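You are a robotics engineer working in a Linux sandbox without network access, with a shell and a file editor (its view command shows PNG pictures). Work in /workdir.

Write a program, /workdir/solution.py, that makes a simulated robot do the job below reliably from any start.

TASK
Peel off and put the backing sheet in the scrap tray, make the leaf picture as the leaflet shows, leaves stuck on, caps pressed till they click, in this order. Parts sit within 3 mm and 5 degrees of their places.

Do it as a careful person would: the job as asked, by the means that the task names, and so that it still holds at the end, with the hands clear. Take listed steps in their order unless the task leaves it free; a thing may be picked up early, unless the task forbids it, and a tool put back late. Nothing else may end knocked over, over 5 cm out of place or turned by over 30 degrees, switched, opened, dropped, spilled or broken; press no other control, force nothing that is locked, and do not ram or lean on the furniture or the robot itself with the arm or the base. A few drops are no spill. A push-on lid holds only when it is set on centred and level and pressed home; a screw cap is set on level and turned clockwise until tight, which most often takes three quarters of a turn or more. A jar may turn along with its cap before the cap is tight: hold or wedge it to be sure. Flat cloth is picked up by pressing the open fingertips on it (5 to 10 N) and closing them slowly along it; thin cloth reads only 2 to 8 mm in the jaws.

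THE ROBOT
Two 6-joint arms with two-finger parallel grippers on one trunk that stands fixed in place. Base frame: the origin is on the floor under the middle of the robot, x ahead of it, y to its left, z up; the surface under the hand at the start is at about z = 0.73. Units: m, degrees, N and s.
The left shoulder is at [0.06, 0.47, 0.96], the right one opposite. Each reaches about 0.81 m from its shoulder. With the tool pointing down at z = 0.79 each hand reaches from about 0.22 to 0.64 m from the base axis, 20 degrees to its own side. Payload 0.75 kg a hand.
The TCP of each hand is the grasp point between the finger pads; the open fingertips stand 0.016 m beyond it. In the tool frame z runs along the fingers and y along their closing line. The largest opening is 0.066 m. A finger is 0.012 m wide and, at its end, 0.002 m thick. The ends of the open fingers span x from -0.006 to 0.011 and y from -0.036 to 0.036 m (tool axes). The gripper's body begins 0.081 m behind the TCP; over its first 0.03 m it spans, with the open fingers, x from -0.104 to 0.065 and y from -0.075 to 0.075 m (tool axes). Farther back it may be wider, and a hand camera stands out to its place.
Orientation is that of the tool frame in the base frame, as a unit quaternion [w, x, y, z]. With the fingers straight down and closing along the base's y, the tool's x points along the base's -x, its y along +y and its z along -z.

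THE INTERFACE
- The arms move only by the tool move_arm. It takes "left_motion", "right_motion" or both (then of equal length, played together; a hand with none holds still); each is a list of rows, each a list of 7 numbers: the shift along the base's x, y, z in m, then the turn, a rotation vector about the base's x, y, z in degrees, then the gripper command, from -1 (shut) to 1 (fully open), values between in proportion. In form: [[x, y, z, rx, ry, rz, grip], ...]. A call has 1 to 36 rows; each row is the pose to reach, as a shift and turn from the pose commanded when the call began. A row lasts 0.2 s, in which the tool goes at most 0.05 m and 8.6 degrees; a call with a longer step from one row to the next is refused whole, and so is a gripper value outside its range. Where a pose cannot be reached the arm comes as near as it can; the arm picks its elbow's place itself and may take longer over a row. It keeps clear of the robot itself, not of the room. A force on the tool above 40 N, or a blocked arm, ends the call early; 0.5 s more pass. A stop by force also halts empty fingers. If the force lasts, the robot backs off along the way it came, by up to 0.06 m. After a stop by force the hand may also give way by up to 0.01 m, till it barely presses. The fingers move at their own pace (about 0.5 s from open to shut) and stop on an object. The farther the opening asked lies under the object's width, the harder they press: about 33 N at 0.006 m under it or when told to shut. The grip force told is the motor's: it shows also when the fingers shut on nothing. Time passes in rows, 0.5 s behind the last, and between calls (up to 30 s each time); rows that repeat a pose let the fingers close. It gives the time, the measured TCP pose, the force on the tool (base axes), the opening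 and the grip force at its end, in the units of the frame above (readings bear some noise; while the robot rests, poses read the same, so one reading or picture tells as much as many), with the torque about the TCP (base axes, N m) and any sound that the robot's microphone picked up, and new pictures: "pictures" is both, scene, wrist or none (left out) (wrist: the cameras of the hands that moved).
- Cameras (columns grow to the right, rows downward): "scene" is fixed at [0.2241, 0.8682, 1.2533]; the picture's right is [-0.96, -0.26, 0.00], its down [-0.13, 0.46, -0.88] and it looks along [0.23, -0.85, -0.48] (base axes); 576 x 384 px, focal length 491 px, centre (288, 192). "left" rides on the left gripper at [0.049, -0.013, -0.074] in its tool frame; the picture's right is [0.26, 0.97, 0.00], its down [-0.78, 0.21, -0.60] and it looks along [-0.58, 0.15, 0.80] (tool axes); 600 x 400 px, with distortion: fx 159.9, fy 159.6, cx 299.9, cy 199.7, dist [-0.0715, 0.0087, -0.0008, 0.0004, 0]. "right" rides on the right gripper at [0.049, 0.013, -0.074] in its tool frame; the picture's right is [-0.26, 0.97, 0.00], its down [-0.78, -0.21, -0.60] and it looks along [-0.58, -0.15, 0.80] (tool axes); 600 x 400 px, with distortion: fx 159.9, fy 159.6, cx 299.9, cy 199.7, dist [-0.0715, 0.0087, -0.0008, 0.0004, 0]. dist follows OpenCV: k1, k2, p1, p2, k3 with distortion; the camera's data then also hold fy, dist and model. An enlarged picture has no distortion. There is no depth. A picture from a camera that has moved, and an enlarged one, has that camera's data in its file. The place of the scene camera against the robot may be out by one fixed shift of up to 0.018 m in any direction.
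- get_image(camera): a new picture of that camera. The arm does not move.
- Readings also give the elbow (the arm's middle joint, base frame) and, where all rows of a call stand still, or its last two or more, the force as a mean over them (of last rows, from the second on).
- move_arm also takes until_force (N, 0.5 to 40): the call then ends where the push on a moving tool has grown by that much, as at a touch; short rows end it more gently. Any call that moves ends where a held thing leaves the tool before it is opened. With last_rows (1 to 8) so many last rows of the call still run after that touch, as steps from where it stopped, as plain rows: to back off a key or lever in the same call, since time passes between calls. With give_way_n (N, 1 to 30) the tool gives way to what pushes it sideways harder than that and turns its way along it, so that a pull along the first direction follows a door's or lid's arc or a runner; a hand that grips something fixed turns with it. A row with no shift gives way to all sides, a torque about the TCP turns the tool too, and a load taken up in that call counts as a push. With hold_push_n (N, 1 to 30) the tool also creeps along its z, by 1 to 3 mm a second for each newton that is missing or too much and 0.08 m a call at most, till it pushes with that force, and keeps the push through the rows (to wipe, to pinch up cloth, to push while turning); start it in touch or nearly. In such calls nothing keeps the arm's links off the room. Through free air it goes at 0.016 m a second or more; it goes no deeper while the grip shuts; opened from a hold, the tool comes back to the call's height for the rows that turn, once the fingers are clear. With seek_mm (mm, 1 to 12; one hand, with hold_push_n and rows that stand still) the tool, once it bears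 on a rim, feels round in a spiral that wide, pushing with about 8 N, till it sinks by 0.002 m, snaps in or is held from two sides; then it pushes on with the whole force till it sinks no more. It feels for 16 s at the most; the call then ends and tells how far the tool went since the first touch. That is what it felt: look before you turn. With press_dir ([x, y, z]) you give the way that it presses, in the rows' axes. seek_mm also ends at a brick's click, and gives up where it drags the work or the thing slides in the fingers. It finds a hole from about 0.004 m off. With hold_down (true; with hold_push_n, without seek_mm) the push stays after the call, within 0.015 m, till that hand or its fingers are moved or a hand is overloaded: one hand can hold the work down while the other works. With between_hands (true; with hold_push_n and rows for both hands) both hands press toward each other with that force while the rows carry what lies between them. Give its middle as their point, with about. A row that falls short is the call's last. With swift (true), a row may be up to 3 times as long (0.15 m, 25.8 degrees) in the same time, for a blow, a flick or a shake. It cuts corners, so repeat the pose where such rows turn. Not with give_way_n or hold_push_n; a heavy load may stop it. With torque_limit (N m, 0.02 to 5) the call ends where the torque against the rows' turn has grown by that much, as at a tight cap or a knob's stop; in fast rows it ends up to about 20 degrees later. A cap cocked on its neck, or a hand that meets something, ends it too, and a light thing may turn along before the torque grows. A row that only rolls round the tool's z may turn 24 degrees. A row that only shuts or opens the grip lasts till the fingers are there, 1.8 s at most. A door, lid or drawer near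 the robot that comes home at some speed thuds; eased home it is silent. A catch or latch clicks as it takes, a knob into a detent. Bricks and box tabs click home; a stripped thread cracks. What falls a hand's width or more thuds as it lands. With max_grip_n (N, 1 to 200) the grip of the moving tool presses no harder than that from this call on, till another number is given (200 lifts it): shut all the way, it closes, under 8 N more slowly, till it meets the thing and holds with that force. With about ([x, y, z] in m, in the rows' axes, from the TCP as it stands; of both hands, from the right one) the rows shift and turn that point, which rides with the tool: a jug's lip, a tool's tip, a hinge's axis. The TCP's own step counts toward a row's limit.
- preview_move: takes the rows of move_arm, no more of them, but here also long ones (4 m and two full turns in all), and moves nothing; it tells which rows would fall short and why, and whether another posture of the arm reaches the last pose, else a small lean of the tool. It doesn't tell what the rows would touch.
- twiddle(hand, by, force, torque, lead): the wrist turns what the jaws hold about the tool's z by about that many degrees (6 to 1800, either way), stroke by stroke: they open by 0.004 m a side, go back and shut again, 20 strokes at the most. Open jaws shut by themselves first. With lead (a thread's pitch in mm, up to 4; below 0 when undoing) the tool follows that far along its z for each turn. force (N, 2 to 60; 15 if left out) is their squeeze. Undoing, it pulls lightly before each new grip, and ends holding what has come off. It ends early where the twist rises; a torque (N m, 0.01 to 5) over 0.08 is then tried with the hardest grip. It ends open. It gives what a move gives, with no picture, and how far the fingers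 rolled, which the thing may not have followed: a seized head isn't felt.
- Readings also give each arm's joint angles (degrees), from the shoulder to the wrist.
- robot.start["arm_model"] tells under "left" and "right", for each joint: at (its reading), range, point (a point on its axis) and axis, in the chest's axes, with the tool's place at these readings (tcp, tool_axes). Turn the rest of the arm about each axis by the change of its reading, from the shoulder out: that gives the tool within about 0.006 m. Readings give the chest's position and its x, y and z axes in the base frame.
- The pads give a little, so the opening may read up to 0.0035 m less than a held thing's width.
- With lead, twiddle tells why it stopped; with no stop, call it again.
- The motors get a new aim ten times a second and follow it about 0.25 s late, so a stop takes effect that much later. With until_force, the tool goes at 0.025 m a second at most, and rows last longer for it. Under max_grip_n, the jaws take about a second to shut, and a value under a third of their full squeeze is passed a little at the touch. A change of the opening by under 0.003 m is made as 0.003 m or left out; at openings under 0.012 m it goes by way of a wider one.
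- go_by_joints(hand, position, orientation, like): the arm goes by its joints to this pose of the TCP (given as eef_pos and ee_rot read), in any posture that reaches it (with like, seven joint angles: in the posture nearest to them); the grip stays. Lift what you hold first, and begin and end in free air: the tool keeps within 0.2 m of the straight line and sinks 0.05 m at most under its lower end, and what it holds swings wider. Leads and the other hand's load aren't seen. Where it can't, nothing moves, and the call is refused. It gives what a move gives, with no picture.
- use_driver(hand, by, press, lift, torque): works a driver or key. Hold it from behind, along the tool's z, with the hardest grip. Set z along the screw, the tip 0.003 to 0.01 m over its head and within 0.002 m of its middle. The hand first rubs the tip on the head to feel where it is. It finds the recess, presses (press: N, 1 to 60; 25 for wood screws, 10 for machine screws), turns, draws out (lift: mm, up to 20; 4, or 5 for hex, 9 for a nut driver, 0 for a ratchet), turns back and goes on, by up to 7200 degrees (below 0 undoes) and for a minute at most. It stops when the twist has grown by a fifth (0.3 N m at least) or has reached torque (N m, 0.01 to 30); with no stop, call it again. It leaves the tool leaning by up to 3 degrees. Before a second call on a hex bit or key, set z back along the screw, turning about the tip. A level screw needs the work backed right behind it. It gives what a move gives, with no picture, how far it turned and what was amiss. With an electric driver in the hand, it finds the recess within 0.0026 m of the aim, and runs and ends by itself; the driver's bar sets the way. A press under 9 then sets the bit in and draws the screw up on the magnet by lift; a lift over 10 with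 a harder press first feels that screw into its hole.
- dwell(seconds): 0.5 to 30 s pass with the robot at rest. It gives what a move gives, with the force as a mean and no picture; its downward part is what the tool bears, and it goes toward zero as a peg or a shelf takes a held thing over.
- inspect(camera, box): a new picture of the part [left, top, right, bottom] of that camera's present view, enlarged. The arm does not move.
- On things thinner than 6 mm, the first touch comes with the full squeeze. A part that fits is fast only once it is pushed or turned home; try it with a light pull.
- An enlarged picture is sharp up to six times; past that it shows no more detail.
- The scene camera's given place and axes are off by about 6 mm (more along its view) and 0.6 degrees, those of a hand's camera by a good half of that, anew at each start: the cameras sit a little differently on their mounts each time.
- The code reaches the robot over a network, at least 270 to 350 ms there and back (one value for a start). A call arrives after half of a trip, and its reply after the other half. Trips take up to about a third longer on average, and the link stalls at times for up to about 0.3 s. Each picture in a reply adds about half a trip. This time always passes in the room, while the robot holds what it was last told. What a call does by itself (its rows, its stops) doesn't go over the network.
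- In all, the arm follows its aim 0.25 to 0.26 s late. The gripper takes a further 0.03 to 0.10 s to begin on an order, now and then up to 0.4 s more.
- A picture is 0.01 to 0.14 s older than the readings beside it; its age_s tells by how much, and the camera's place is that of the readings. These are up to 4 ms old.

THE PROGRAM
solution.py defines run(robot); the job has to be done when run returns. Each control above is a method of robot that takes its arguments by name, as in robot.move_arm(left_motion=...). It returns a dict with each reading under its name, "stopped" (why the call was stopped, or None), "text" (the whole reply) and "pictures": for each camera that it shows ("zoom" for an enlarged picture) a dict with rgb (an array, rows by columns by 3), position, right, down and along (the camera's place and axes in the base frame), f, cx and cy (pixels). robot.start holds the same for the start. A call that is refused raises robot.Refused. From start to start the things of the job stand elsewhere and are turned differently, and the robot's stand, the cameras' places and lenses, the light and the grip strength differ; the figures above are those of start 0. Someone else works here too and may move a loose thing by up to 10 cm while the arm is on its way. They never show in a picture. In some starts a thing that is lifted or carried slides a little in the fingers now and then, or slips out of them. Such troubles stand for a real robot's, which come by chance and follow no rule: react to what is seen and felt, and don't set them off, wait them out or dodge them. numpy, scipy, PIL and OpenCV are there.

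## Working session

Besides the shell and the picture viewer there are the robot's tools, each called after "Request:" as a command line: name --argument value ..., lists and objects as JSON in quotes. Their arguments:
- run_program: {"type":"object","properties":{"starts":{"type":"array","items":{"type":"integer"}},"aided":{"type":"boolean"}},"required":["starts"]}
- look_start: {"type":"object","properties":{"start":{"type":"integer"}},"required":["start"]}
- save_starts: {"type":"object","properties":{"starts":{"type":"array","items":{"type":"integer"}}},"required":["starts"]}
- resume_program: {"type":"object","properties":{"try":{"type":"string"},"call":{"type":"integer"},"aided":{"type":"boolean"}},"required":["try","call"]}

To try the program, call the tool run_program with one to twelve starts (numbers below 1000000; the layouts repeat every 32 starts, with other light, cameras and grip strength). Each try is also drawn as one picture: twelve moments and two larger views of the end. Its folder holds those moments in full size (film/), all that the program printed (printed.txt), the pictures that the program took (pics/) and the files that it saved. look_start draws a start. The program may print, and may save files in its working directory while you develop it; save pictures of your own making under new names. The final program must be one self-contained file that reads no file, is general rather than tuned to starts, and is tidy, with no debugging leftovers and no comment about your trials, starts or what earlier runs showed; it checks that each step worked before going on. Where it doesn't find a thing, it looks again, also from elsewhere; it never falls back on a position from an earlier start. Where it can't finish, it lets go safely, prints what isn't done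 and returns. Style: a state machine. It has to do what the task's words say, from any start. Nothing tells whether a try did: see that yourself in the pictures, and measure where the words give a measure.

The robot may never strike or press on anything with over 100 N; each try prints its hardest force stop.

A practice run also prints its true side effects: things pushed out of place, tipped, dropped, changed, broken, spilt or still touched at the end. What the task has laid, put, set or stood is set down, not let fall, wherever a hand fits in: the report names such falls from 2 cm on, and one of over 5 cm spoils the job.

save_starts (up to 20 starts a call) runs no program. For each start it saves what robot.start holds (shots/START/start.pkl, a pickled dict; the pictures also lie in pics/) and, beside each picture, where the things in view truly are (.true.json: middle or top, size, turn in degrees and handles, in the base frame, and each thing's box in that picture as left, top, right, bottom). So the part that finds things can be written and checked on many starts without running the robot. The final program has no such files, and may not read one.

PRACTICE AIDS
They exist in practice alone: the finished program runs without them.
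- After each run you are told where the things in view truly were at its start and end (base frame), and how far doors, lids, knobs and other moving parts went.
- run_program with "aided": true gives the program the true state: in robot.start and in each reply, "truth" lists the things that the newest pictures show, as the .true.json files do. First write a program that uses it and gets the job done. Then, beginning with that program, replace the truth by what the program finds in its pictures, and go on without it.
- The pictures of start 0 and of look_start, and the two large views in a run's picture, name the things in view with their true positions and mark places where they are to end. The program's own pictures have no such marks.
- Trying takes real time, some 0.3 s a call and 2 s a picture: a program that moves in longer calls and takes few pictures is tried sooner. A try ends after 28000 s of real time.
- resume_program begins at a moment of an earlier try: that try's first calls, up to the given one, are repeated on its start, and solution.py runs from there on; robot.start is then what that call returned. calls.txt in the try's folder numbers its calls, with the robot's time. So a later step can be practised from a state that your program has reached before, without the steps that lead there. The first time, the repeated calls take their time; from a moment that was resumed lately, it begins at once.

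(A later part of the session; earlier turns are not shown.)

```bash
cd /workdir; cat src/c_grip.py src/d_parts.py
```

```text
# ---------------------------------------------------------------- the gripper

OPENING = 0.066
FINGER_TIP = np.array([0.0034, 0.0, 0.016])
PAD = np.array([(0.0215, 0, -0.046), (0.0082, 0, 0.016), (-0.0014, 0, 0.016), (-0.023, 0, -0.046)])


def finger_edges(gap):
    """The edges of both fingertips that stand against the background, in the tool frame."""
    front, back = PAD[1:3] + LEFT * gap / 2
    lines = ((front, back - front, (0, -1, 1), np.linspace(0.2, 0.8, 6)),
             (back, 0.03 * np.array([-0.345, 0.093, -1]), (-0.5, -1, 0), np.linspace(0.1, 1, 12)),
             (front + LEFT * 0.0022, 0.03 * np.array([0.207, 0.424, -1]), (1, 0.5, 0.5), np.linspace(0.08, 0.8, 12)))
    return Edges.joined(Edges((start + times(shares, run) + 0.00012 * unit(outward)) * mirror, unit(run) * mirror,
                              unit(outward) * mirror)
                        for start, run, outward, shares in lines for mirror in ([1, 1, 1], [1, -1, 1]))


def finger_solids(gap):
    """Convex pieces that cover both fingers, in the tool frame."""
    blade = [(0.0082, 0, 0.016), (0.0082, 0.0022, 0.016), (-0.0014, 0, 0.016), (-0.0014, 0.0022, 0.016),
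             (0.0215, 0.003, -0.046), (0.0215, 0.029, -0.046), (-0.023, 0.006, -0.046), (-0.023, 0.029, -0.046)]
    root = [(x, y, z) for x, z in ((0.018, -0.033), (0.0275, -0.038), (0.031, -0.048), (0.022, -0.072),
                                   (-0.028, -0.072), (-0.022, -0.043)) for y in (0.003, 0.03)]
    return [(piece + LEFT * gap / 2) * [1, side, 1] for piece in (blade, root) for side in (1, -1)]


def gripper_points(gap):
    """Points on the ends of the open fingers and under the far edge of the gripper's body, in the tool frame."""
    return np.array([(PAD[tip] + share * (PAD[root] - PAD[tip]) + LEFT * (gap / 2 + out)) * [1, side, 1]
                     for tip, root in ((1, 0), (2, 3)) for side in (1, -1)
                     for share, out in ((0, -0.003), (0, 0.0022), (0.1, 0.005), (0.25, 0.009), (0.45, 0.014))]
                    + [(-0.104, y, -0.076) for y in np.linspace(-0.07, 0.07, 11)])


def tips_at(point, heading, tilt=0.0):
    """The tool pose that puts the middle of the fingertips at the point."""
    return Pose(point, tool_axes(heading, tilt)) @ Pose(-FINGER_TIP)


def pad_point(tilt, depth):
    """The middle of the pads, in the tool frame, on the level that lies this far above their lowest corner."""
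    axes = tool_axes(0, tilt)
    x, _, z = axes @ PAD.T
    low, level = z.argmin(), z.min() + depth
    return axes.T @ [(np.interp(level, z[low::-1], x[low::-1]) + np.interp(level, z[low:], x[low:])) / 2, 0, level]


def pads_at(point, heading, tilts, depth):
    """Tool poses that centre the pads on the point, with their lowest corner this far under it."""
    middles = np.reshape([pad_point(tilt, depth) for tilt in np.ravel(tilts)], (*np.shape(tilts), 3))
    return Pose(point, tool_axes(heading, tilts)) @ Pose(-middles)
# ---------------------------------------------------------------- the parts

TABLE_Z = 0.730
BOARD_Z = 0.739
MAT_Z = 0.740
TILTS = np.arange(-30, 43, 6) * DEG
CORNERS = np.array([(-1, 1, 0), (-1, -1, 0), (1, 1, 0), (1, -1, 0)], float)
PIN_AT = 0.083
WINDOW_HALF = 0.035
WINDOW_AT = 0.041

NARROW_LEAF = MM * np.array([
    (-21.4, -17.8), (-22.4, -14.5), (-23.7, -9.6), (-22.2, -7), (-21, -1.8), (-21.7, 0), (-25.8, 1.6), (-17.8, 5.4),
    (-18, 6.8), (-20, 7.1), (-27.8, 5.6), (-28, 6.6), (-25.2, 8.2), (-19.7, 9.4), (-14.8, 9), (-15, 17.6),
    (-8.2, 19.2), (-0.4, 24), (4.8, 25), (5.6, 21.9), (6.4, 21.4), (12.6, 21.6), (19.2, 23), (18.2, 20),
    (23.8, 15.6), (28, 13.6), (23.5, 10.3), (22, 6.4), (14.8, 4.2), (14.1, 3.2), (19.7, -0.4), (22.2, -2.6),
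    (22.3, -5.7), (24, -9.2), (23.8, -13.4), (12.2, -15), (4.9, -12), (4.3, -13.1), (3.4, -21.4), (1.9, -25),
    (-6.2, -22.4), (-8.8, -23.2), (-13.1, -14), (-17, -16.2), (-20, -18.2)])
BROAD_LEAF = MM * np.array([
    (10.2, -27.7), (2.4, -27), (-0.6, -27.8), (-2.9, -23.1), (-7.4, -19), (-8.2, -20), (-9.7, -26), (-13.2, -13.8),
    (-20.9, -15.2), (-24.4, -14.8), (-26, -13), (-19.6, -12.8), (-15, -11.2), (-19.4, -10.4), (-25, -8.5),
    (-24.8, -7.3), (-22, -6), (-21.6, -4), (-26.4, 3.2), (-25.8, 6.7), (-26.1, 12.5), (-23.7, 11.4), (-18.8, 10.6),
    (-15.8, 20.5), (-13.6, 20.1), (-5.4, 27.9), (-3.5, 23.8), (-0.8, 20.7), (-1.2, 12.3), (3.1, 16), (7.6, 19.5),
    (10.5, 17.8), (16.6, 18.5), (17.6, 14.3), (16.9, 11.6), (17.3, 7.7), (11, 0.8), (11.2, -0.6), (14.7, -0.3),
    (19.6, -1.2), (23, -4.8), (25.8, -5.4), (26.4, -6.8), (21.2, -12.6), (18.9, -14), (18.9, -15.4), (20.7, -17.8),
    (10.4, -18.4), (8.1, -19.5), (8.2, -21.6)])

# The leaflet's picture, in its order: colour, hue, outline, window of the frame, turn.
DESIGN = (("red", 5 * DEG, NARROW_LEAF, (1, 1), 25 * DEG),
          ("green", 95 * DEG, BROAD_LEAF, (1, -1), -25 * DEG),
          ("orange", 32 * DEG, BROAD_LEAF[::-1] * [1, -1], (-1, 1), 40 * DEG),
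          ("purple", 285 * DEG, NARROW_LEAF[::-1] * [1, -1], (-1, -1), -35 * DEG))


def polygon_edges(corners, step):
    """Edges along a clockwise polygon at z = 0."""
    corners = np.c_[corners, np.zeros(len(corners))]
    runs = np.roll(corners, -1, 0) - corners
    counts = (length(runs) / step).astype(int)
    return Edges.joined(Edges(start + times((np.arange(count) + 0.5) / count, run), unit(run), np.cross(UP, unit(run)))
                        for start, run, count in zip(corners, runs, counts) if count)


def square_edges(half, corner, centre=0 * UP, sense=1):
    """The sides of a square, short of its corners; a hole has the sense -1."""
    run = np.linspace(corner - half, half - corner, int((half - corner) / 0.002) + 1)
    return Edges.joined(Edges(centre + half * side + times(run, np.cross(UP, side)), np.cross(UP, side), sense * side)
                        for side in (AHEAD, LEFT, -AHEAD, -LEFT))


def ring_edges(radius, z, count):
    outward = along(np.arange(count) * 2 * np.pi / count)
    return Edges(radius * outward + UP * z, np.cross(UP, outward), outward)


def turned_outline(profile, eye, step):
    """The outline of a convex turned body, whose profile holds radii and heights, as seen from the eye."""
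    points = np.vstack([ring_edges(radius, z, 48).points for radius, z in profile])
    sight = unit(-eye)
    across = unit(np.cross(sight, [0.8, 0.6, 0.0]))
    flat = (points - eye) @ np.c_[across, np.cross(sight, across)] / ((points - eye) @ sight)[:, None]
    hull = points[cv2.convexHull(flat.astype(np.float32), returnPoints=False)[:, 0]]
    runs = np.roll(hull, -1, 0) - hull
    spans = length(np.cross(runs, sight))
    marks, ends = np.arange(step / 2, spans.sum(), step), np.cumsum(spans)
    piece = np.searchsorted(ends, marks)
    points = hull[piece] + times(1 - (ends[piece] - marks) / spans[piece], runs[piece])
    return Edges(points, unit(runs[piece]), unit(np.cross(runs[piece], sight)))


def crossing(points, eye, z):
    """Where the lines of sight through the points cross the level z."""
    drop = points[:, 2:] - eye[2]
    return (eye + (points - eye) * (z - eye[2]) / np.where(np.abs(drop) < 1e-6, -1e-6, drop))[:, :2]


def tilt_cost(tilts):
    return 0.25 * np.abs(tilts) / TILTS[-1]


class Part(Body):
    """A flat thing. Its origin is the middle of its top; wall is how much of its sides shows.

    It is taken at one of its holds, tool poses in its own frame, with the fingers open by gap; slack is
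    how far it may shift in them."""

    name, thick, wall, symmetry, least_match = "", 0.0, 0.0, np.pi / 2, 0.42
    holds, hold_costs, gap, slack = None, None, OPENING, spread_of(0.001, 2 * DEG)

    def clearance(self, xy):
        """Distance of points, in its own frame, from its outline; below zero inside."""
        return np.abs(xy).max(-1) - self.half

    def distance(self, points):
        """How far the points lie beside it."""
        return self.clearance(((points - self.pose.p) @ self.pose.R)[..., :2])

    @property
    def top(self):
        return self.pose.p[2]

    def silhouette(self, eye):
        edges = self.outline
        facing = ((eye - edges.points) * edges.outward).sum(1) > 0
        points = edges.points - times(self.wall * facing, UP)
        clear = [self.clearance(crossing(points + 0.0007 * edges.outward, eye, -depth)) > 0
                 for depth in (0, self.wall / 2, self.wall)]
        return Edges(points, edges.tangents, edges.outward)[np.all(clear, 0)]

    def covers(self, points, eye):
        points, eye = self.pose.inverse()(points), self.pose.inverse()(eye)
        return np.any([(points[:, 2] < z + 0.001) & (self.clearance(crossing(points, eye, z)) < 0.003)
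                       for z in (0, -self.thick / 2, -self.thick)], 0) & (self.thick > 0)

    def surroundings(self, margin=0.005):
        """The corners of a level square round it."""
        return self.pose.p + CORNERS * (self.half + margin)

    def alike(self, pose):
        """The poses that look the same as this one."""
        return pose[..., None] @ Pose.flat(0 * UP, np.arange(0, 2 * np.pi - 1e-6, self.symmetry))

    def nearest_to(self, pose):
        """Its pose, turned to the look-alike that is nearest to the given one."""
        spin = (self.pose.inverse() @ pose).yaw
        return self.pose @ Pose.flat(0 * UP, spin - wrap(spin, self.symmetry))

    def guesses(self, view, centre, half):
        """Poses near the centre at which it seems to show."""
        return search(view, [self], np.r_[centre[:2], BOARD_Z + 0.003 + self.thick], half)

    def stances(self, guess):
        """The ways it may rest: axes, height of its origin over the floor, spread, and how unusual that is."""
        return [(guess.R, self.thick, lying(0.003 + self.half / 30, 4 * DEG), 0.0),
                (guess.R, self.thick + 0.004, spread_of(0.004, (0.004 / self.half, 0.004 / self.half, 4 * DEG)), 0.12)]

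    def gripped(self, hold):
        """Its pose in the tool frame, once the fingers have shut on it."""
        return hold


class Board(Part):
    """The work board; it lies at a fixed place round its mat."""

    place = Pose((-0.06, 0, BOARD_Z - MAT_Z))

    def clearance(self, xy):
        return (np.abs(xy) - [0.175, 0.36]).max(-1)


class Stands(Part):
    """The board's row of four low stands for the leaves."""

    place = Pose((-0.17, 0, 0.747 - MAT_Z))

    def clearance(self, xy):
        return np.hypot(xy[..., 0], np.abs(np.abs(xy[..., 1]) - 0.09) - 0.045) - 0.011


class Mat(Part):
    name, half = "mat", 0.105
    contrast = np.array([[0.9, 0.1, 0.0, 0.0]])

    def __init__(self):
        super().__init__(outline=square_edges(self.half, 0.003))


class Panel(Part):
    name, half, thick = "panel", 0.092, 0.006
    contrast = np.array([[0.4, 0.0, -1.0, 0.0]])

    def __init__(self):
        super().__init__(outline=square_edges(self.half, 0.003))


class Sheet(Part):
    """The backing sheet; one corner stands up as a tab."""

    name, half = "backing sheet", 0.077
    contrast = np.array([[-0.4, 0.0, -0.1, 0.0], [-0.9, 0.0, -0.1, 0.0], [0.0, 0.0, -1.0, 0.0]])
    tab, leans, gap = np.array([-0.056, -0.056, 0.011]), np.arange(-10, 41, 2.5) * DEG, 0.026

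    def __init__(self):
        super().__init__(outline=square_edges(self.half, 0.008))
        axes = turn(times(self.leans, along(-np.pi / 4))) @ tool_axes(-np.pi / 4)
        self.holds, self.hold_costs = Pose(self.tab, axes) @ Pose(-FINGER_TIP), self.leans - self.leans[0]

    def silhouette(self, eye):
        return self.outline[:0] if self.base else self.outline

    def distance(self, points):
        return length((points - self.pose(self.tab))[..., :2]) - 0.025

    @property
    def top(self):
        return self.pose.p[2] + 0.03

    def gripped(self, hold):
        return self.holds[0].inverse()


class Tray(Part):
    name, half, thick, depth, taper = "scrap tray", 0.1, 0.02, 0.016, 0.2
    contrast = np.array([[1.0, -0.8, 0.0, 0.0]])

    def __init__(self):
        super().__init__(outline=square_edges(self.half, 0.016))

    def silhouette(self, eye):
        edges = self.outline
        facing = ((eye - edges.points) * edges.outward).sum(1) > eye[2] * self.taper
        return Edges(edges.points - times(facing * self.thick, UP + self.taper * edges.outward),
                     edges.tangents, edges.outward)

    def stances(self, guess):
        return super().stances(guess)[:1]

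    def distance(self, points):
        return np.abs(super().distance(points) + 0.003) - 0.003

    def contains(self, points):
        return super().distance(points) < 0

    def covers(self, points, eye):
        at_rim = crossing(self.pose.inverse()(points), self.pose.inverse()(eye), 0)
        return super().covers(points, eye) & ~(self.contains(points) & (self.clearance(at_rim) < -0.007))


class Frame(Part):
    name, half, thick, wall = "frame", 0.092, 0.008, 0.008
    place, gap, slack = Pose(UP * thick), 0.022, spread_of(0.001, 1 * DEG)

    def __init__(self):
        windows = [square_edges(WINDOW_HALF, 0.006, corner * WINDOW_AT, -1) for corner in CORNERS]
        super().__init__(outline=Edges.joined([square_edges(self.half, 0.003), *windows]))
        offsets, tilts = np.array([0.018, 0.024, 0.032, 0.045, 0.06])[:, None], TILTS[3:]
        self.holds = pads_at(times(offsets, -AHEAD) - UP * 0.003, 0, tilts, 0.0035).listed()
        self.hold_costs = (6 * (offsets - offsets[0]) + tilt_cost(tilts)).ravel()

    def silhouette(self, eye):
        edges = super().silhouette(eye)
        return edges[np.abs(edges.points).max(1) < PIN_AT] if self.base else edges

    def clearance(self, xy):
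        return np.maximum(super().clearance(xy), WINDOW_HALF - np.abs(np.abs(xy) - WINDOW_AT).max(-1))

    def gripped(self, hold):
        square = turn(np.cross(hold.R[:, 1], LEFT)) @ hold.R
        return Pose(square @ hold.R.T @ hold.p * [1, 0, 1], square)


class Leaf(Part):
    half, thick, wall, symmetry, speck, cell = 0.03, 0.006, 0.003, 2 * np.pi, 0.004, 0.0002
    contrast = np.array([[0.4, 0.4, 0.2, 0.0], [0.0, 0.0, 0.0, -0.7]])

    def __init__(self, colour, hue, polygon, window, yaw):
        super().__init__(outline=polygon_edges(polygon, 0.0018))
        self.name, self.hue, self.polygon = f"{colour} leaf", hue, polygon
        self.place = Pose.flat((*np.multiply(window, WINDOW_AT), self.thick), yaw)
        inside = cv2.fillPoly(np.zeros((400, 400), np.uint8), [np.round(polygon / self.cell + 200).astype(np.int32)], 1)
        self.distances = self.cell * (cv2.distanceTransform(1 - inside, cv2.DIST_L2, 5)
                                      - cv2.distanceTransform(inside, cv2.DIST_L2, 5))
        points, headings, costs = self._firm_lines()
        tilts = TILTS[2:]
        self.holds = pads_at(points[:, None, None], headings[:, None, None] + [[0], [np.pi]], tilts, 0.0029).listed()
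        self.hold_costs = (costs[:, None, None] - costs.min() + tilt_cost([tilts, tilts])).ravel()

    def _firm_lines(self):
        """Closing lines between two opposite tips that stay firm when the fingers come a little off."""
        edges = polygon_edges(self.polygon, 0.0002)
        headings, offsets, band = np.arange(0, 180, 2) * DEG, np.arange(-18, 18.1, 0.5) * MM, 0.0047
        slopes, middles = np.zeros((2, len(headings), len(offsets)))
        for row, axes in enumerate(turn(times(headings, UP))):
            points, outward = edges.points @ axes, edges.outward @ axes
            on_pad = np.abs(points[:, 0] - offsets[:, None]) < band
            touches = [np.where(on_pad, side * points[:, 1], -1).argmax(1) for side in (1, -1)]
            line = unit(points[touches[0]] - points[touches[1]])
            for touch, side in zip(touches, (1, -1)):
                at_rim = np.abs(points[touch, 0] - offsets) > band - 0.0003
                normal = np.where(at_rim[:, None], outward[touch], side * LEFT)
                slopes[row] = np.maximum(slopes[row], np.arccos(np.clip(side * (normal * line).sum(1), -1, 1)))
            middles[row] = (points[touches[0], 1] + points[touches[1], 1]) / 2
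        costs = 0.3 * maximum_filter(slopes, (3, 9)) + 0.7 * uniform_filter(slopes, (5, 11)) + 8 * np.abs(offsets)
        rows, columns = np.transpose(peaks(-costs, (7, 15), -0.42, 12))
        points = np.c_[offsets[columns], middles[rows, columns], np.full(len(rows), -0.0015)]
        return Pose.flat(0 * UP, headings[rows])(points), headings[rows], costs[rows, columns]

    def guesses(self, view, centre, half):
        return [guess for guess in super().guesses(view, centre, half) if not self._other_colour(view, guess)]

    def _other_colour(self, view, guess):
        _, colours, seen = view.from_above(guess.p, 0.014, 0.001)
        tint = (colours[..., :3] * seen[..., None]).sum((0, 1)) @ along(np.arange(3) * 120 * DEG)
        hues = np.array([row[1] for row in DESIGN])
        clear = length(tint) > 0.07 * (colours[..., :3] * seen[..., None]).sum()
        return clear and abs(wrap(bearing(tint) - self.hue)) > np.abs(wrap(bearing(tint) - hues)).min() + 12 * DEG

    def clearance(self, xy):
        cells = np.round(xy / self.cell + 200)
        inner = np.clip(cells, 0, 399).astype(int)
        return self.distances[inner[..., 1], inner[..., 0]] + self.cell * length(cells - inner)


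class Cap(Part):
    """Its origin is its middle, and its z points to its closed end."""

    name, half, thick, symmetry, least_match = "cap", 0.0075, 0.006, 10 * DEG, 0.3
    holds, hold_costs, gap = pads_at(0 * UP, 0, TILTS, 0.004), tilt_cost(TILTS), 0.028
    slack = spread_of((0.0003, 0.0001, 0.0003), (0, 1.5 * DEG, 0))
    contrast = np.array([[0.0, 0.0, 0.0, 1.0]])
    profile, hole = MM * np.array([(7.37, -5.9), (7.37, 3.9), (4.4, 5.9)]), 0.00295

    def distance(self, points):
        return length((points - self.pose.p)[..., :2]) - self.half - 0.002 * np.sin(self.pose.lean)

    @property
    def top(self):
        return self.pose.p[2] + self.thick

    def silhouette(self, eye):
        edges = turned_outline(self.profile, eye, 0.001)
        return Edges.joined([edges, ring_edges(self.hole, -self.thick, 20)]) if unit(eye)[2] < -0.4 else edges

    def covers(self, points, eye):
        return length(np.cross(unit(points - eye), self.pose.p - eye)) < 0.009

    def guesses(self, view, centre, half):
        """Brass is the least blue thing on the table."""
        points, colours, seen = view.from_above(np.r_[centre[:2], BOARD_Z + 0.003], half + 0.02, 0.001)
        blueness = cv2.morphologyEx(gaussian_filter(colours[..., 3], 0.8), cv2.MORPH_OPEN, disc(3))
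        depth = seen * (1 - blueness / np.maximum(cv2.morphologyEx(blueness * seen, cv2.MORPH_CLOSE, disc(15)), 1))
        shape = gaussian_filter(np.clip(depth / 0.14 - 0.5, 0, 1), 5.5)
        likely = (gaussian_filter(depth, 4.0) > 0.17) & (np.abs(points - centre)[..., :2].max(-1) < half)
        return [Pose(points[index]) for index in peaks(shape, 15, 0.3, 200) if likely[index]][:12]

    def stances(self, guess):
        def leaning(lean, count):
            return turn(times(np.arange(count) * 2 * np.pi / count, UP)) @ turn(LEFT * lean)

        return ([(np.eye(3), self.thick, spread_of(0.002), 0.0), (turn(LEFT * np.pi), self.thick, spread_of(0.002), 0.03)]
                + [(axes, self.half, spread_of(0.002, (0, 0, 18 * DEG)), 0.08) for axes in leaning(np.pi / 2, 8)]
                + [(axes, 0.009, spread_of(0.002, (0.15, 0.15, 0)), 0.13) for axes in leaning(35 * DEG, 6)])

    def gripped(self, hold):
        return Pose(hold.p * [1, 0, 1], turn(np.cross(hold.R[:, 2], unit(hold.R[:, 2] * [1, 0, 1]))) @ hold.R)


class Pin(Part):
    """A corner pin of the panel; its origin is the middle of its top."""

    name, half, height, symmetry = "pin", 0.0023, 0.015, 10 * DEG
    holds, hold_costs, gap = pads_at(-0.007 * UP, 0, TILTS, 0.004), tilt_cost(TILTS), 0.016
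    contrast = Cap.contrast
    profile = MM * np.array([(2.3, -7.0), (2.3, -1.0), (1.3, 0.0)])

    def __init__(self, corner):
        super().__init__()
        self.place = Pose(corner * PIN_AT + UP * self.height)
        self.seat = Pose(UP * (Frame.thick + Cap.thick - self.height))

    def silhouette(self, eye):
        edges = turned_outline(self.profile, eye, 0.0005)
        return edges[edges.points[:, 2] > -0.004]
```

```bash
cd /workdir; cat src/e_hand.py src/f_scene.py
```

```text
# ---------------------------------------------------------------- the hands

OFFSET_SIGMA = np.array([2.5, 1.2, 1.8, 3.0, 2.0, 2.5]) * DEG
PLAY_SIGMA = np.array([0.08, 0.2, 0.2, 0.25, 0.3, 0.4]) * DEG
SHIFT_SIGMA = np.array([0.015, 0.015, 0.004])
SCATTER = np.array([0.055, 0.13, 0.25, 0.1, 0.18, 0.12]) * DEG
STIFFNESS = np.array([2.5, 4.5, 4.8, 1.2, 2.6, 1.0]) / DEG
FINGER_BOX = [210, 100, 390, 220]
TRUNK_X = 0.148
HAND_CORNERS = np.array([(0.094, 0.025, -0.092), (0.094, -0.025, -0.092), (0.028, 0.102, -0.07),
                         (0.028, -0.102, -0.07), (0.053, 0, -0.185)])


class Link:
    """The robot, its newest readings, and how many clicks it has heard."""

    def __init__(self, robot):
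        self.robot = robot
        self.readings = dict(robot.start)
        self.clicks = 0

    def call(self, control, **arguments):
        try:
            reply = getattr(self.robot, control)(**arguments)
        except self.robot.Refused as refusal:
            raise Setback(f"the robot refused {control}: {refusal}")
        self.readings.update(reply)
        self.clicks += any(line.startswith("heard") and ("snap" in line or "click" in line)
                           for line in reply["text"].splitlines())
        return reply


def friction(joints):
    """How far each joint trails its aim while it slides."""
    reach = np.sin(joints[1] + 0.2) + np.sin(joints[1] + joints[2])
    return np.array([0.12, 0.2 + 0.43 * reach, 0.5, 0.17, 0.25, 0.12]) * DEG - 0.8 * SCATTER


def between(start, end, shares, point):
    """Tool poses that take a point of the tool straight from start to end, never turning to face the robot."""
    a, b = heading_of(start), heading_of(end)
    first, last = turn(-UP * a) @ start.R, turn(-UP * b) @ end.R
    axes = turn(times(a + shares * (b - a), UP)) @ turn(times(shares, turn_of(last @ first.T))) @ first
    return Pose(start(point) + times(shares, end(point) - start(point)), axes) @ Pose(-point)


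class Hand:
    """One arm with its gripper and camera.

    The joints' readings are off by a fixed part and by play; both are estimated from pictures, so that
    pose is where the tool truly is. The joints are soft: each is aimed ahead by its friction and by its sag,
    which is learnt from the readings. hold is the pose of the held part in the tool frame."""

    def __init__(self, link, side):
        self.link, self.side, self.sign = link, side, np.sign(SHOULDER[side][1])
        self.mount, self.wide, self.calibrated, self.located = None, None, False, False
        self.error = np.zeros(15)
        self.covariance = np.diag(np.r_[OFFSET_SIGMA, PLAY_SIGMA, SHIFT_SIGMA] ** 2)
        self.joints = self.aim = joints_of(side, self._read_pose())
        self.sag = np.zeros(6)
        self.opening = OPENING
        self.held, self.hold = None, None

    def reading(self, name):
        return self.link.readings[f"{self.side}_{name}"]

    def _read_pose(self):
        return Pose(self.reading("eef_pos"), Rotation.from_quat(np.roll(self.reading("ee_rot"), -1)).as_matrix())

    @property
    def gap(self):
        return self.reading("finger_gap")

    @property
    def pose(self):
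        return chain_of(self.side, self.joints + self.error[:6] + self.error[6:12])[0].shifted(self.error[12:])

    def joints_for(self, tool):
        return joints_of(self.side, tool.shifted(-self.error[12:])) - self.error[:6] - self.error[6:12]

    def strain(self, tools):
        """0 where the arm takes a pose with ease, 1 at the limit of a joint or close to the trunk."""
        joints = self.joints_for(tools)
        _, shoulder, elbow, roll, pitch, twist = np.moveaxis(joints, -1, 0) / DEG
        room = chain_of(self.side, joints)[0][..., None](HAND_CORNERS)[..., 0].min(-1) - TRUNK_X
        beyond = length(tools((0, 0, -HAND_LENGTH)) - SHOULDER[self.side]) - 0.59
        return np.max([abs(twist) / 1500, (shoulder - 52) / 16, (55 - elbow) / 27, (elbow - 140) / 25, (abs(roll) - 40) / 40,
                       (25 - pitch) / 13, (pitch - 100) / 20, (abs(twist) - 135) / 30, (0.04 - room) / 0.03,
                       (abs(heading_of(tools)) / DEG - 85) / 45], 0) + 30 * np.maximum(beyond, 0)

    def _moved_to(self, joints):
        """Takes new joint readings; the further a joint went, the less is known of its play."""
        travel = np.abs(joints - self.joints)
        kept = np.exp(-travel / (3 * DEG))
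        fade = np.r_[np.ones(6), kept, np.ones(3)]
        noise = np.r_[travel * 0.002 * DEG, PLAY_SIGMA ** 2 * (1 - kept ** 2), np.zeros(3)]
        self.error = self.error * fade
        self.covariance = self.covariance * np.outer(fade, fade) + np.diag(noise)
        self.joints = joints

    def _play(self, aims, **options):
        """Runs rows that take the joints' aim through these values."""
        start, tools = chain_of(self.side, self.aim)[0], chain_of(self.side, aims)[0]
        twists = np.array([np.zeros(6)] + [tools[row] - start for row in range(len(aims))])
        rows = []
        for last, twist in zip(twists, twists[1:]):
            count = int(max(length((twist - last)[:3]) / 0.045, length((twist - last)[3:]) / (8 * DEG))) + 1
            rows += [[*t[:3], *t[3:] / DEG, 2 * self.opening / OPENING - 1]
                     for t in np.linspace(last, twist, count + 1)[1:]]
        reply = self.link.call("move_arm", **{f"{self.side}_motion": np.array(rows).tolist()}, **options)
        self._moved_to(joints_of(self.side, self._read_pose()))
        self.aim = aims[-1]
        if reply["stopped"] or "out of reach" in reply["text"]:
            self.aim = self.joints + (0 if reply["stopped"] else self.sag)
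            raise Setback(f"the {self.side} arm was stopped: {reply['stopped'] or 'out of reach'}")
        return reply

    def _drive(self, path, trust, loads=0.0, **options):
        """Takes the joints along the path, aiming ahead of each moving one by its friction and its load."""
        here, lead, aims = self.joints, np.zeros(6), []
        for joints in path:
            going = np.abs(joints - here) > 0.01 * DEG
            lead = np.where(going, np.sign(joints - here) * friction(joints), lead)
            here = np.where(going, joints, here)
            aims.append(here + self.sag + lead)
        reply = self._play(np.array(aims) + loads / STIFFNESS, **options)
        self.sag = self.sag + trust * (here - self.joints)
        return reply

    def move(self, *goals, step=0.02, trust=0.9):
        """Takes the fingertips along straight lines through the goals, easing into each."""
        path, start = [], self.pose
        for goal in goals:
            swing = abs(heading_of(goal) - heading_of(start)) + length(goal.R[2] - start.R[2])
            count = int(max(length(goal.p - start.p) / step, swing / (6 * DEG))) + 1
            shares = np.r_[np.arange(1, count), count - np.array([0.4, 0.12, 0])] / count
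            path += list(self.joints_for(between(start, goal, shares, FINGER_TIP)))
            start = goal
        for rows in np.array_split(path, len(path) // (9 if self.held else 22) + 1):
            self._drive(rows, trust)

    def miss(self, goal, point):
        """The shift of a point of the tool, and the turn, that are left to go."""
        return np.r_[goal(point) - self.pose(point), (goal - self.pose)[3:]]

    def nudge(self, goal, point, weights, trust=0.35):
        """One small step toward the goal, made with as few joints as will do: each brings its scatter."""
        pose, jacobian = chain_of(self.side, self.joints)
        effect = np.vstack([jacobian[:3] + np.cross(jacobian[3:].T, pose.R @ point).T, jacobian[3:]]) / weights[:, None]
        wanted, best = self.miss(goal, point) / weights, (np.inf, None)
        for used in np.ndindex((2,) * 6):
            columns = effect * used
            step = np.linalg.solve(columns.T @ columns + 1000 * np.eye(6), columns.T @ wanted)
            left = length(wanted - effect @ step)
            cost = left ** 2 + 100 * max(left - 0.7, 0) + np.sum((columns * SCATTER) ** 2)
            if cost < best[0]:
                best = (cost, step)
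        return self._drive([self.joints + best[1]], trust)

    def settle(self, goal, point=FINGER_TIP, across=0.0007, height=0.001, angle=1.0 * DEG):
        """Steps a point of the tool to the goal, within these tolerances."""
        weights = np.array([across, across, height, angle, angle, angle])
        for _ in range(12):
            if length(self.miss(goal, point) / weights) < 1:
                return
            self.nudge(goal, point, weights)
        if length(self.miss(goal, point) / weights) > 3:
            raise Setback(f"the {self.side} hand doesn't get where it should")

    def press(self, goal, point, force):
        """Goes toward the goal and then builds up a downward push at a point of the tool."""
        path = self.joints_for(between(self.pose, goal, np.minimum(np.arange(1, 9) / 3, 1), point))
        pose, jacobian = chain_of(self.side, path[-1])
        load = jacobian.T @ np.r_[-UP, np.cross(pose.R @ point, -UP)]
        return self._drive(path, 0, times(force * np.clip((np.arange(8) - 2) / 4, 0, 1), load))

    def relax(self):
        return self._drive([self.joints] * 2, 0)

    def open_to(self, gap):
        if gap != self.opening:
            self.opening = gap
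            self.relax()

    def _placed(self, view):
        view.pose = self.pose @ self.mount.pose @ Pose(R=self.wide.told.R.T @ view.told.R)
        for solid in finger_solids(self.gap):
            view.hide(self.pose(solid))
        return view

    def _enlarged(self, box):
        return View(self.link.call("inspect", camera=self.side, box=[int(v) for v in box])["pictures"]["zoom"])

    def picture(self):
        self.wide = View(self._drive([self.joints], 0, pictures="wrist")["pictures"][self.side])
        self.mount = self.mount or Body(self._read_pose().inverse() @ self.wide.told, spread_of(0.003, 0.007))
        return self._placed(self.wide)

    def zoom(self, points):
        """An enlarged picture that shows the points; it follows a plain picture from the same place."""
        pixels = np.clip(self.wide.project(points), 0, self.wide.size)
        low, high = pixels.min(0), pixels.max(0)
        half = np.clip(np.max((high - low) / self.wide.size) * 0.5, 1 / 12, 0.35) * self.wide.size
        middle = np.clip((low + high) / 2, half, self.wide.size - half)
        return self._placed(self._enlarged(np.r_[middle - half, middle + half]))

    def calibrate(self):
        """Finds how the camera sits on the hand, from where it sees the fingertips."""
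        self.picture()
        view = self._enlarged(FINGER_BOX)
        view.pose = self.mount.pose @ Pose(R=self.wide.told.R.T @ view.told.R)
        mount, fingers = Body(self.mount.pose, self.mount.spread), Body(Pose(), outline=finger_edges(self.gap))
        fit_edges([view], [fingers], mount)
        if fingers.match > 0.78:
            self.mount, self.calibrated = mount, True
        return self.calibrated

    def doubt(self, share):
        """Forgets a share of what is known about the arm's errors."""
        self.covariance = self.covariance + np.diag((share * np.r_[OFFSET_SIGMA, PLAY_SIGMA, SHIFT_SIGMA]) ** 2)

    def fit(self, views, bodies, screens=(), tries=16):
        """Fits the bodies and this hand's own pose to its views."""
        jacobian = chain_of(self.side, self.joints)[1]
        root = np.linalg.cholesky(self.covariance)
        carrier = Body(self.pose, np.hstack([jacobian, jacobian, np.eye(6, 3)]) @ root)
        step, covariance = fit_edges(views, bodies, carrier, screens, tries)
        self.error = self.error + root @ step
        self.covariance = root @ covariance @ root.T + np.diag(np.r_[np.zeros(6), (PLAY_SIGMA / 4) ** 2, np.zeros(3)])
# ---------------------------------------------------------------- what lies where

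def best_of(things, trials):
    """Runs each trial from the same state of the things, and keeps the state after the one that scores highest."""
    def restore(states):
        for thing, state in zip(things, states):
            vars(thing).update(state)

    start, results = [dict(vars(thing)) for thing in things], []
    for trial in trials:
        restore(start)
        results.append((trial(), [dict(vars(thing)) for thing in things]))
    score, states = max(results, key=lambda result: result[0], default=(0, start))
    restore(states)
    return score


class Scene:
    """The parts of the job. Those in known lie at a known place, and are followed in every picture."""

    def __init__(self):
        self.mat, self.board, self.stands = Mat(), Board(), Stands()
        self.panel, self.sheet, self.tray, self.frame = Panel(), Sheet(), Tray(), Frame()
        self.leaves = [Leaf(*row) for row in DESIGN]
        self.pins, self.caps = [Pin(corner) for corner in CORNERS], [Cap() for _ in CORNERS]
        self.known = []

    def note(self, part, pose, spread, base=None):
        part.put(pose, spread, base)
        if part not in self.known:
            self.known.append(part)

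    def forget(self, part):
        if part in self.known:
            self.known.remove(part)

    def loose(self, parts):
        return [part for part in parts if part.base is None]

    def obstacles(self, but=None):
        """All that stands up from the table, other than this part and what rides on it."""
        return [part for part in (self.board, self.stands, *self.known) if but is None or but not in (part, part.base)]

    def floor(self, points, margin=0.0, but=None):
        """The height of the highest thing within the margin of each point."""
        heights = [np.where(part.distance(points) < margin, part.top, TABLE_Z) for part in self.obstacles(but)]
        if self.tray in self.known:
            heights.append(np.where(self.tray.contains(points), self.tray.top - self.tray.depth, TABLE_Z))
        return np.max(heights, 0)

    def crowding(self, tools, part):
        """0 where the open fingers have room round the part, 1 where they would touch something else."""
        points = tools[..., None](gripper_points(part.gap))
        room = np.min([np.where(points[..., 2] < other.top + 0.0005, other.distance(points), 1).min(-1)
                       for other in self.obstacles(part)], 0)
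        return np.clip(1 - room / 0.005, 0, 2)

    def on_table(self, points):
        """Whether the points lie on the job's own table, in front of the leaflet."""
        local = self.mat.pose.inverse()(points)
        return (local[..., 0] > -0.264) & (local[..., 0] < 0.16) & (np.abs(local[..., 1]) < 0.42)

    def look(self, hand, *focus):
        """Updates the hand, what it holds and all that it sees; each focus holds points to be enlarged."""
        views = [hand.picture()] + [hand.zoom(points) for points in focus]
        held = [hand.held] if hand.held else []
        if hand.held and hand.held is not self.sheet:
            self._follow_held(hand, views)
        elif hand.held:
            hand.held.pose = hand.pose @ hand.hold
        best_of([hand, *views, *self.known], self._trials(hand, views, held))
        return views

    def _trials(self, hand, views, screens):
        """A fit from what is known; if that matches badly, also one that doubts the hand's pose."""
        yield lambda: self._follow(hand, views, screens, 0)
        if self.agreement() < 0.4 or not hand.located:
            yield lambda: 0.85 * self._follow(hand, views, screens, 0.4)

    def _follow(self, hand, views, screens, doubt):
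        hand.doubt(doubt)
        before = [(part, part.local, part.spread) for part in self.known]
        for part in self.loose(self.known[1:]):
            part.loosen(lying(0.0003, 0.2 * DEG * (part not in self.caps)))
        hand.fit(views, self.known, screens, 60 if doubt else 12)
        for part, local, spread in before:
            if max(other.match for other in self.known if part in (other, other.base)) < 0.25:
                part.local, part.spread = local, spread
        return sum(part.support for part in self.known)

    def agreement(self):
        """The share of all edges in sight that the last fit found."""
        return sum(part.support for part in self.known) / max(sum(part.in_sight for part in self.known), 1)

    def _follow_held(self, hand, views):
        part, axes = hand.held, np.kron(np.eye(2), hand.pose.R)

        def fit(factor):
            part.put(hand.pose @ hand.hold, axes @ part.slack * factor)
            fit_edges(views[-1:], [part])
            return part.match - 0.02 * factor

        best_of([part], [lambda: fit(1), lambda: fit(6)])
        if part.match > part.least_match:
            hand.hold = hand.pose.inverse() @ part.pose
        part.pose = hand.pose @ hand.hold

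    def find_mat(self, hand):
        """Looks for the mat with the panel on it, and ties the frame of the scene to it."""
        view, mat, panel = hand.picture(), self.mat, self.panel

        def fit(guess):
            mat.put(guess.levelled(MAT_Z), lying(0.03, 4 * DEG))
            panel.put(guess.levelled(MAT_Z + panel.thick), lying(0.002, 1 * DEG), mat)
            hand.fit([view], [mat, panel], tries=40)
            return (mat.match + panel.match) / 2 * (min(mat.in_sight, panel.in_sight) > 45)

        guesses = search(view, [mat, panel], np.array([0.53, 0, MAT_Z + 0.003]), 0.25)
        if best_of([hand, view, mat, panel], [lambda: 0.45] + [partial(fit, guess) for guess in guesses]) <= 0.45:
            return False
        self.note(mat, mat.pose, spread_of())
        for part in (self.board, self.stands):
            part.put(mat.pose @ part.place, spread_of())
        self.note(panel, panel.pose, lying(0.003, 1.5 * DEG))
        for pin in self.pins:
            self.note(pin, panel.pose @ pin.place, lying(0.0002, 0), panel)
        self.note(self.sheet, panel.pose, spread_of(), panel)
        return True

    def find_panel(self, view):
        """Checks that the panel, with all that rides on it, matches the view; if not, looks for it nearby."""
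        panel, before = self.panel, self.panel.pose
        riders = [part for part in self.known if panel in (part, part.base)]
        if sum(part.support for part in riders) > 0.35 * (sum(part.in_sight for part in riders) - 30):
            return True

        def fit(guess):
            panel.put(guess.levelled(before.p[2]), lying(0.005, 3 * DEG))
            panel.pose = panel.nearest_to(before)
            fit_edges([view], riders)
            return sum(part.support for part in riders) / max(sum(part.in_sight for part in riders), 60)

        top = self.frame if self.frame.base else panel
        guesses = search(view, [top], top.pose.p, 0.13)
        return best_of(riders, [lambda: 0.45] + [partial(fit, guess) for guess in guesses]) > 0.45

    def find(self, hand, part, view, centre, half, hints=()):
        """Looks for the part in the view, within half of the centre, and notes how it lies."""
        self.forget(part)
        eye = view.pose.p
        for guess in [*part.guesses(view, centre, half), *hints]:
            if not self.on_table(guess.p) or self._taken(part, guess.p):
                continue
            large = part.half * view.focal[0] / length(guess.p - eye) > 35 or part.half > 0.05
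            close = view if large else hand.zoom(guess.p + CORNERS * (part.half + 0.008))
            trials = [partial(self._fit_stance, part, close, Pose(point, axes), spread, oddness)
                      for axes, height, spread, oddness in part.stances(guess)
                      for point in self._rests(eye, guess.p, height)]
            if best_of([part], [lambda: part.least_match] + trials) > part.least_match:
                self.note(part, part.pose, part.spread)
                return True
        return False

    def _taken(self, part, point):
        return any(length((other.pose.p - point)[:2]) < max(other.half, 0.012) for other in self.known
                   if other.half < 0.05 and other.half * 4 > part.half)

    def _rests(self, eye, point, height):
        """The points on a line of sight that lie at this height over something, or nearly over it."""
        levels = np.unique(np.round(self.floor(point + lattice(*[np.arange(-0.03, 0.031, 0.003)] * 2)), 3))
        points = eye + times((levels + height - eye[2]) / (point[2] - eye[2]), point - eye)
        return points[np.abs(self.floor(points[:, None] + CORNERS * 0.004) - levels[:, None]).min(1) < 0.001]

    def _fit_stance(self, part, view, pose, spread, oddness):
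        part.put(pose, spread)
        fit_edges([view], [part], screens=self.known, tries=6)
        return part.match - oddness
```

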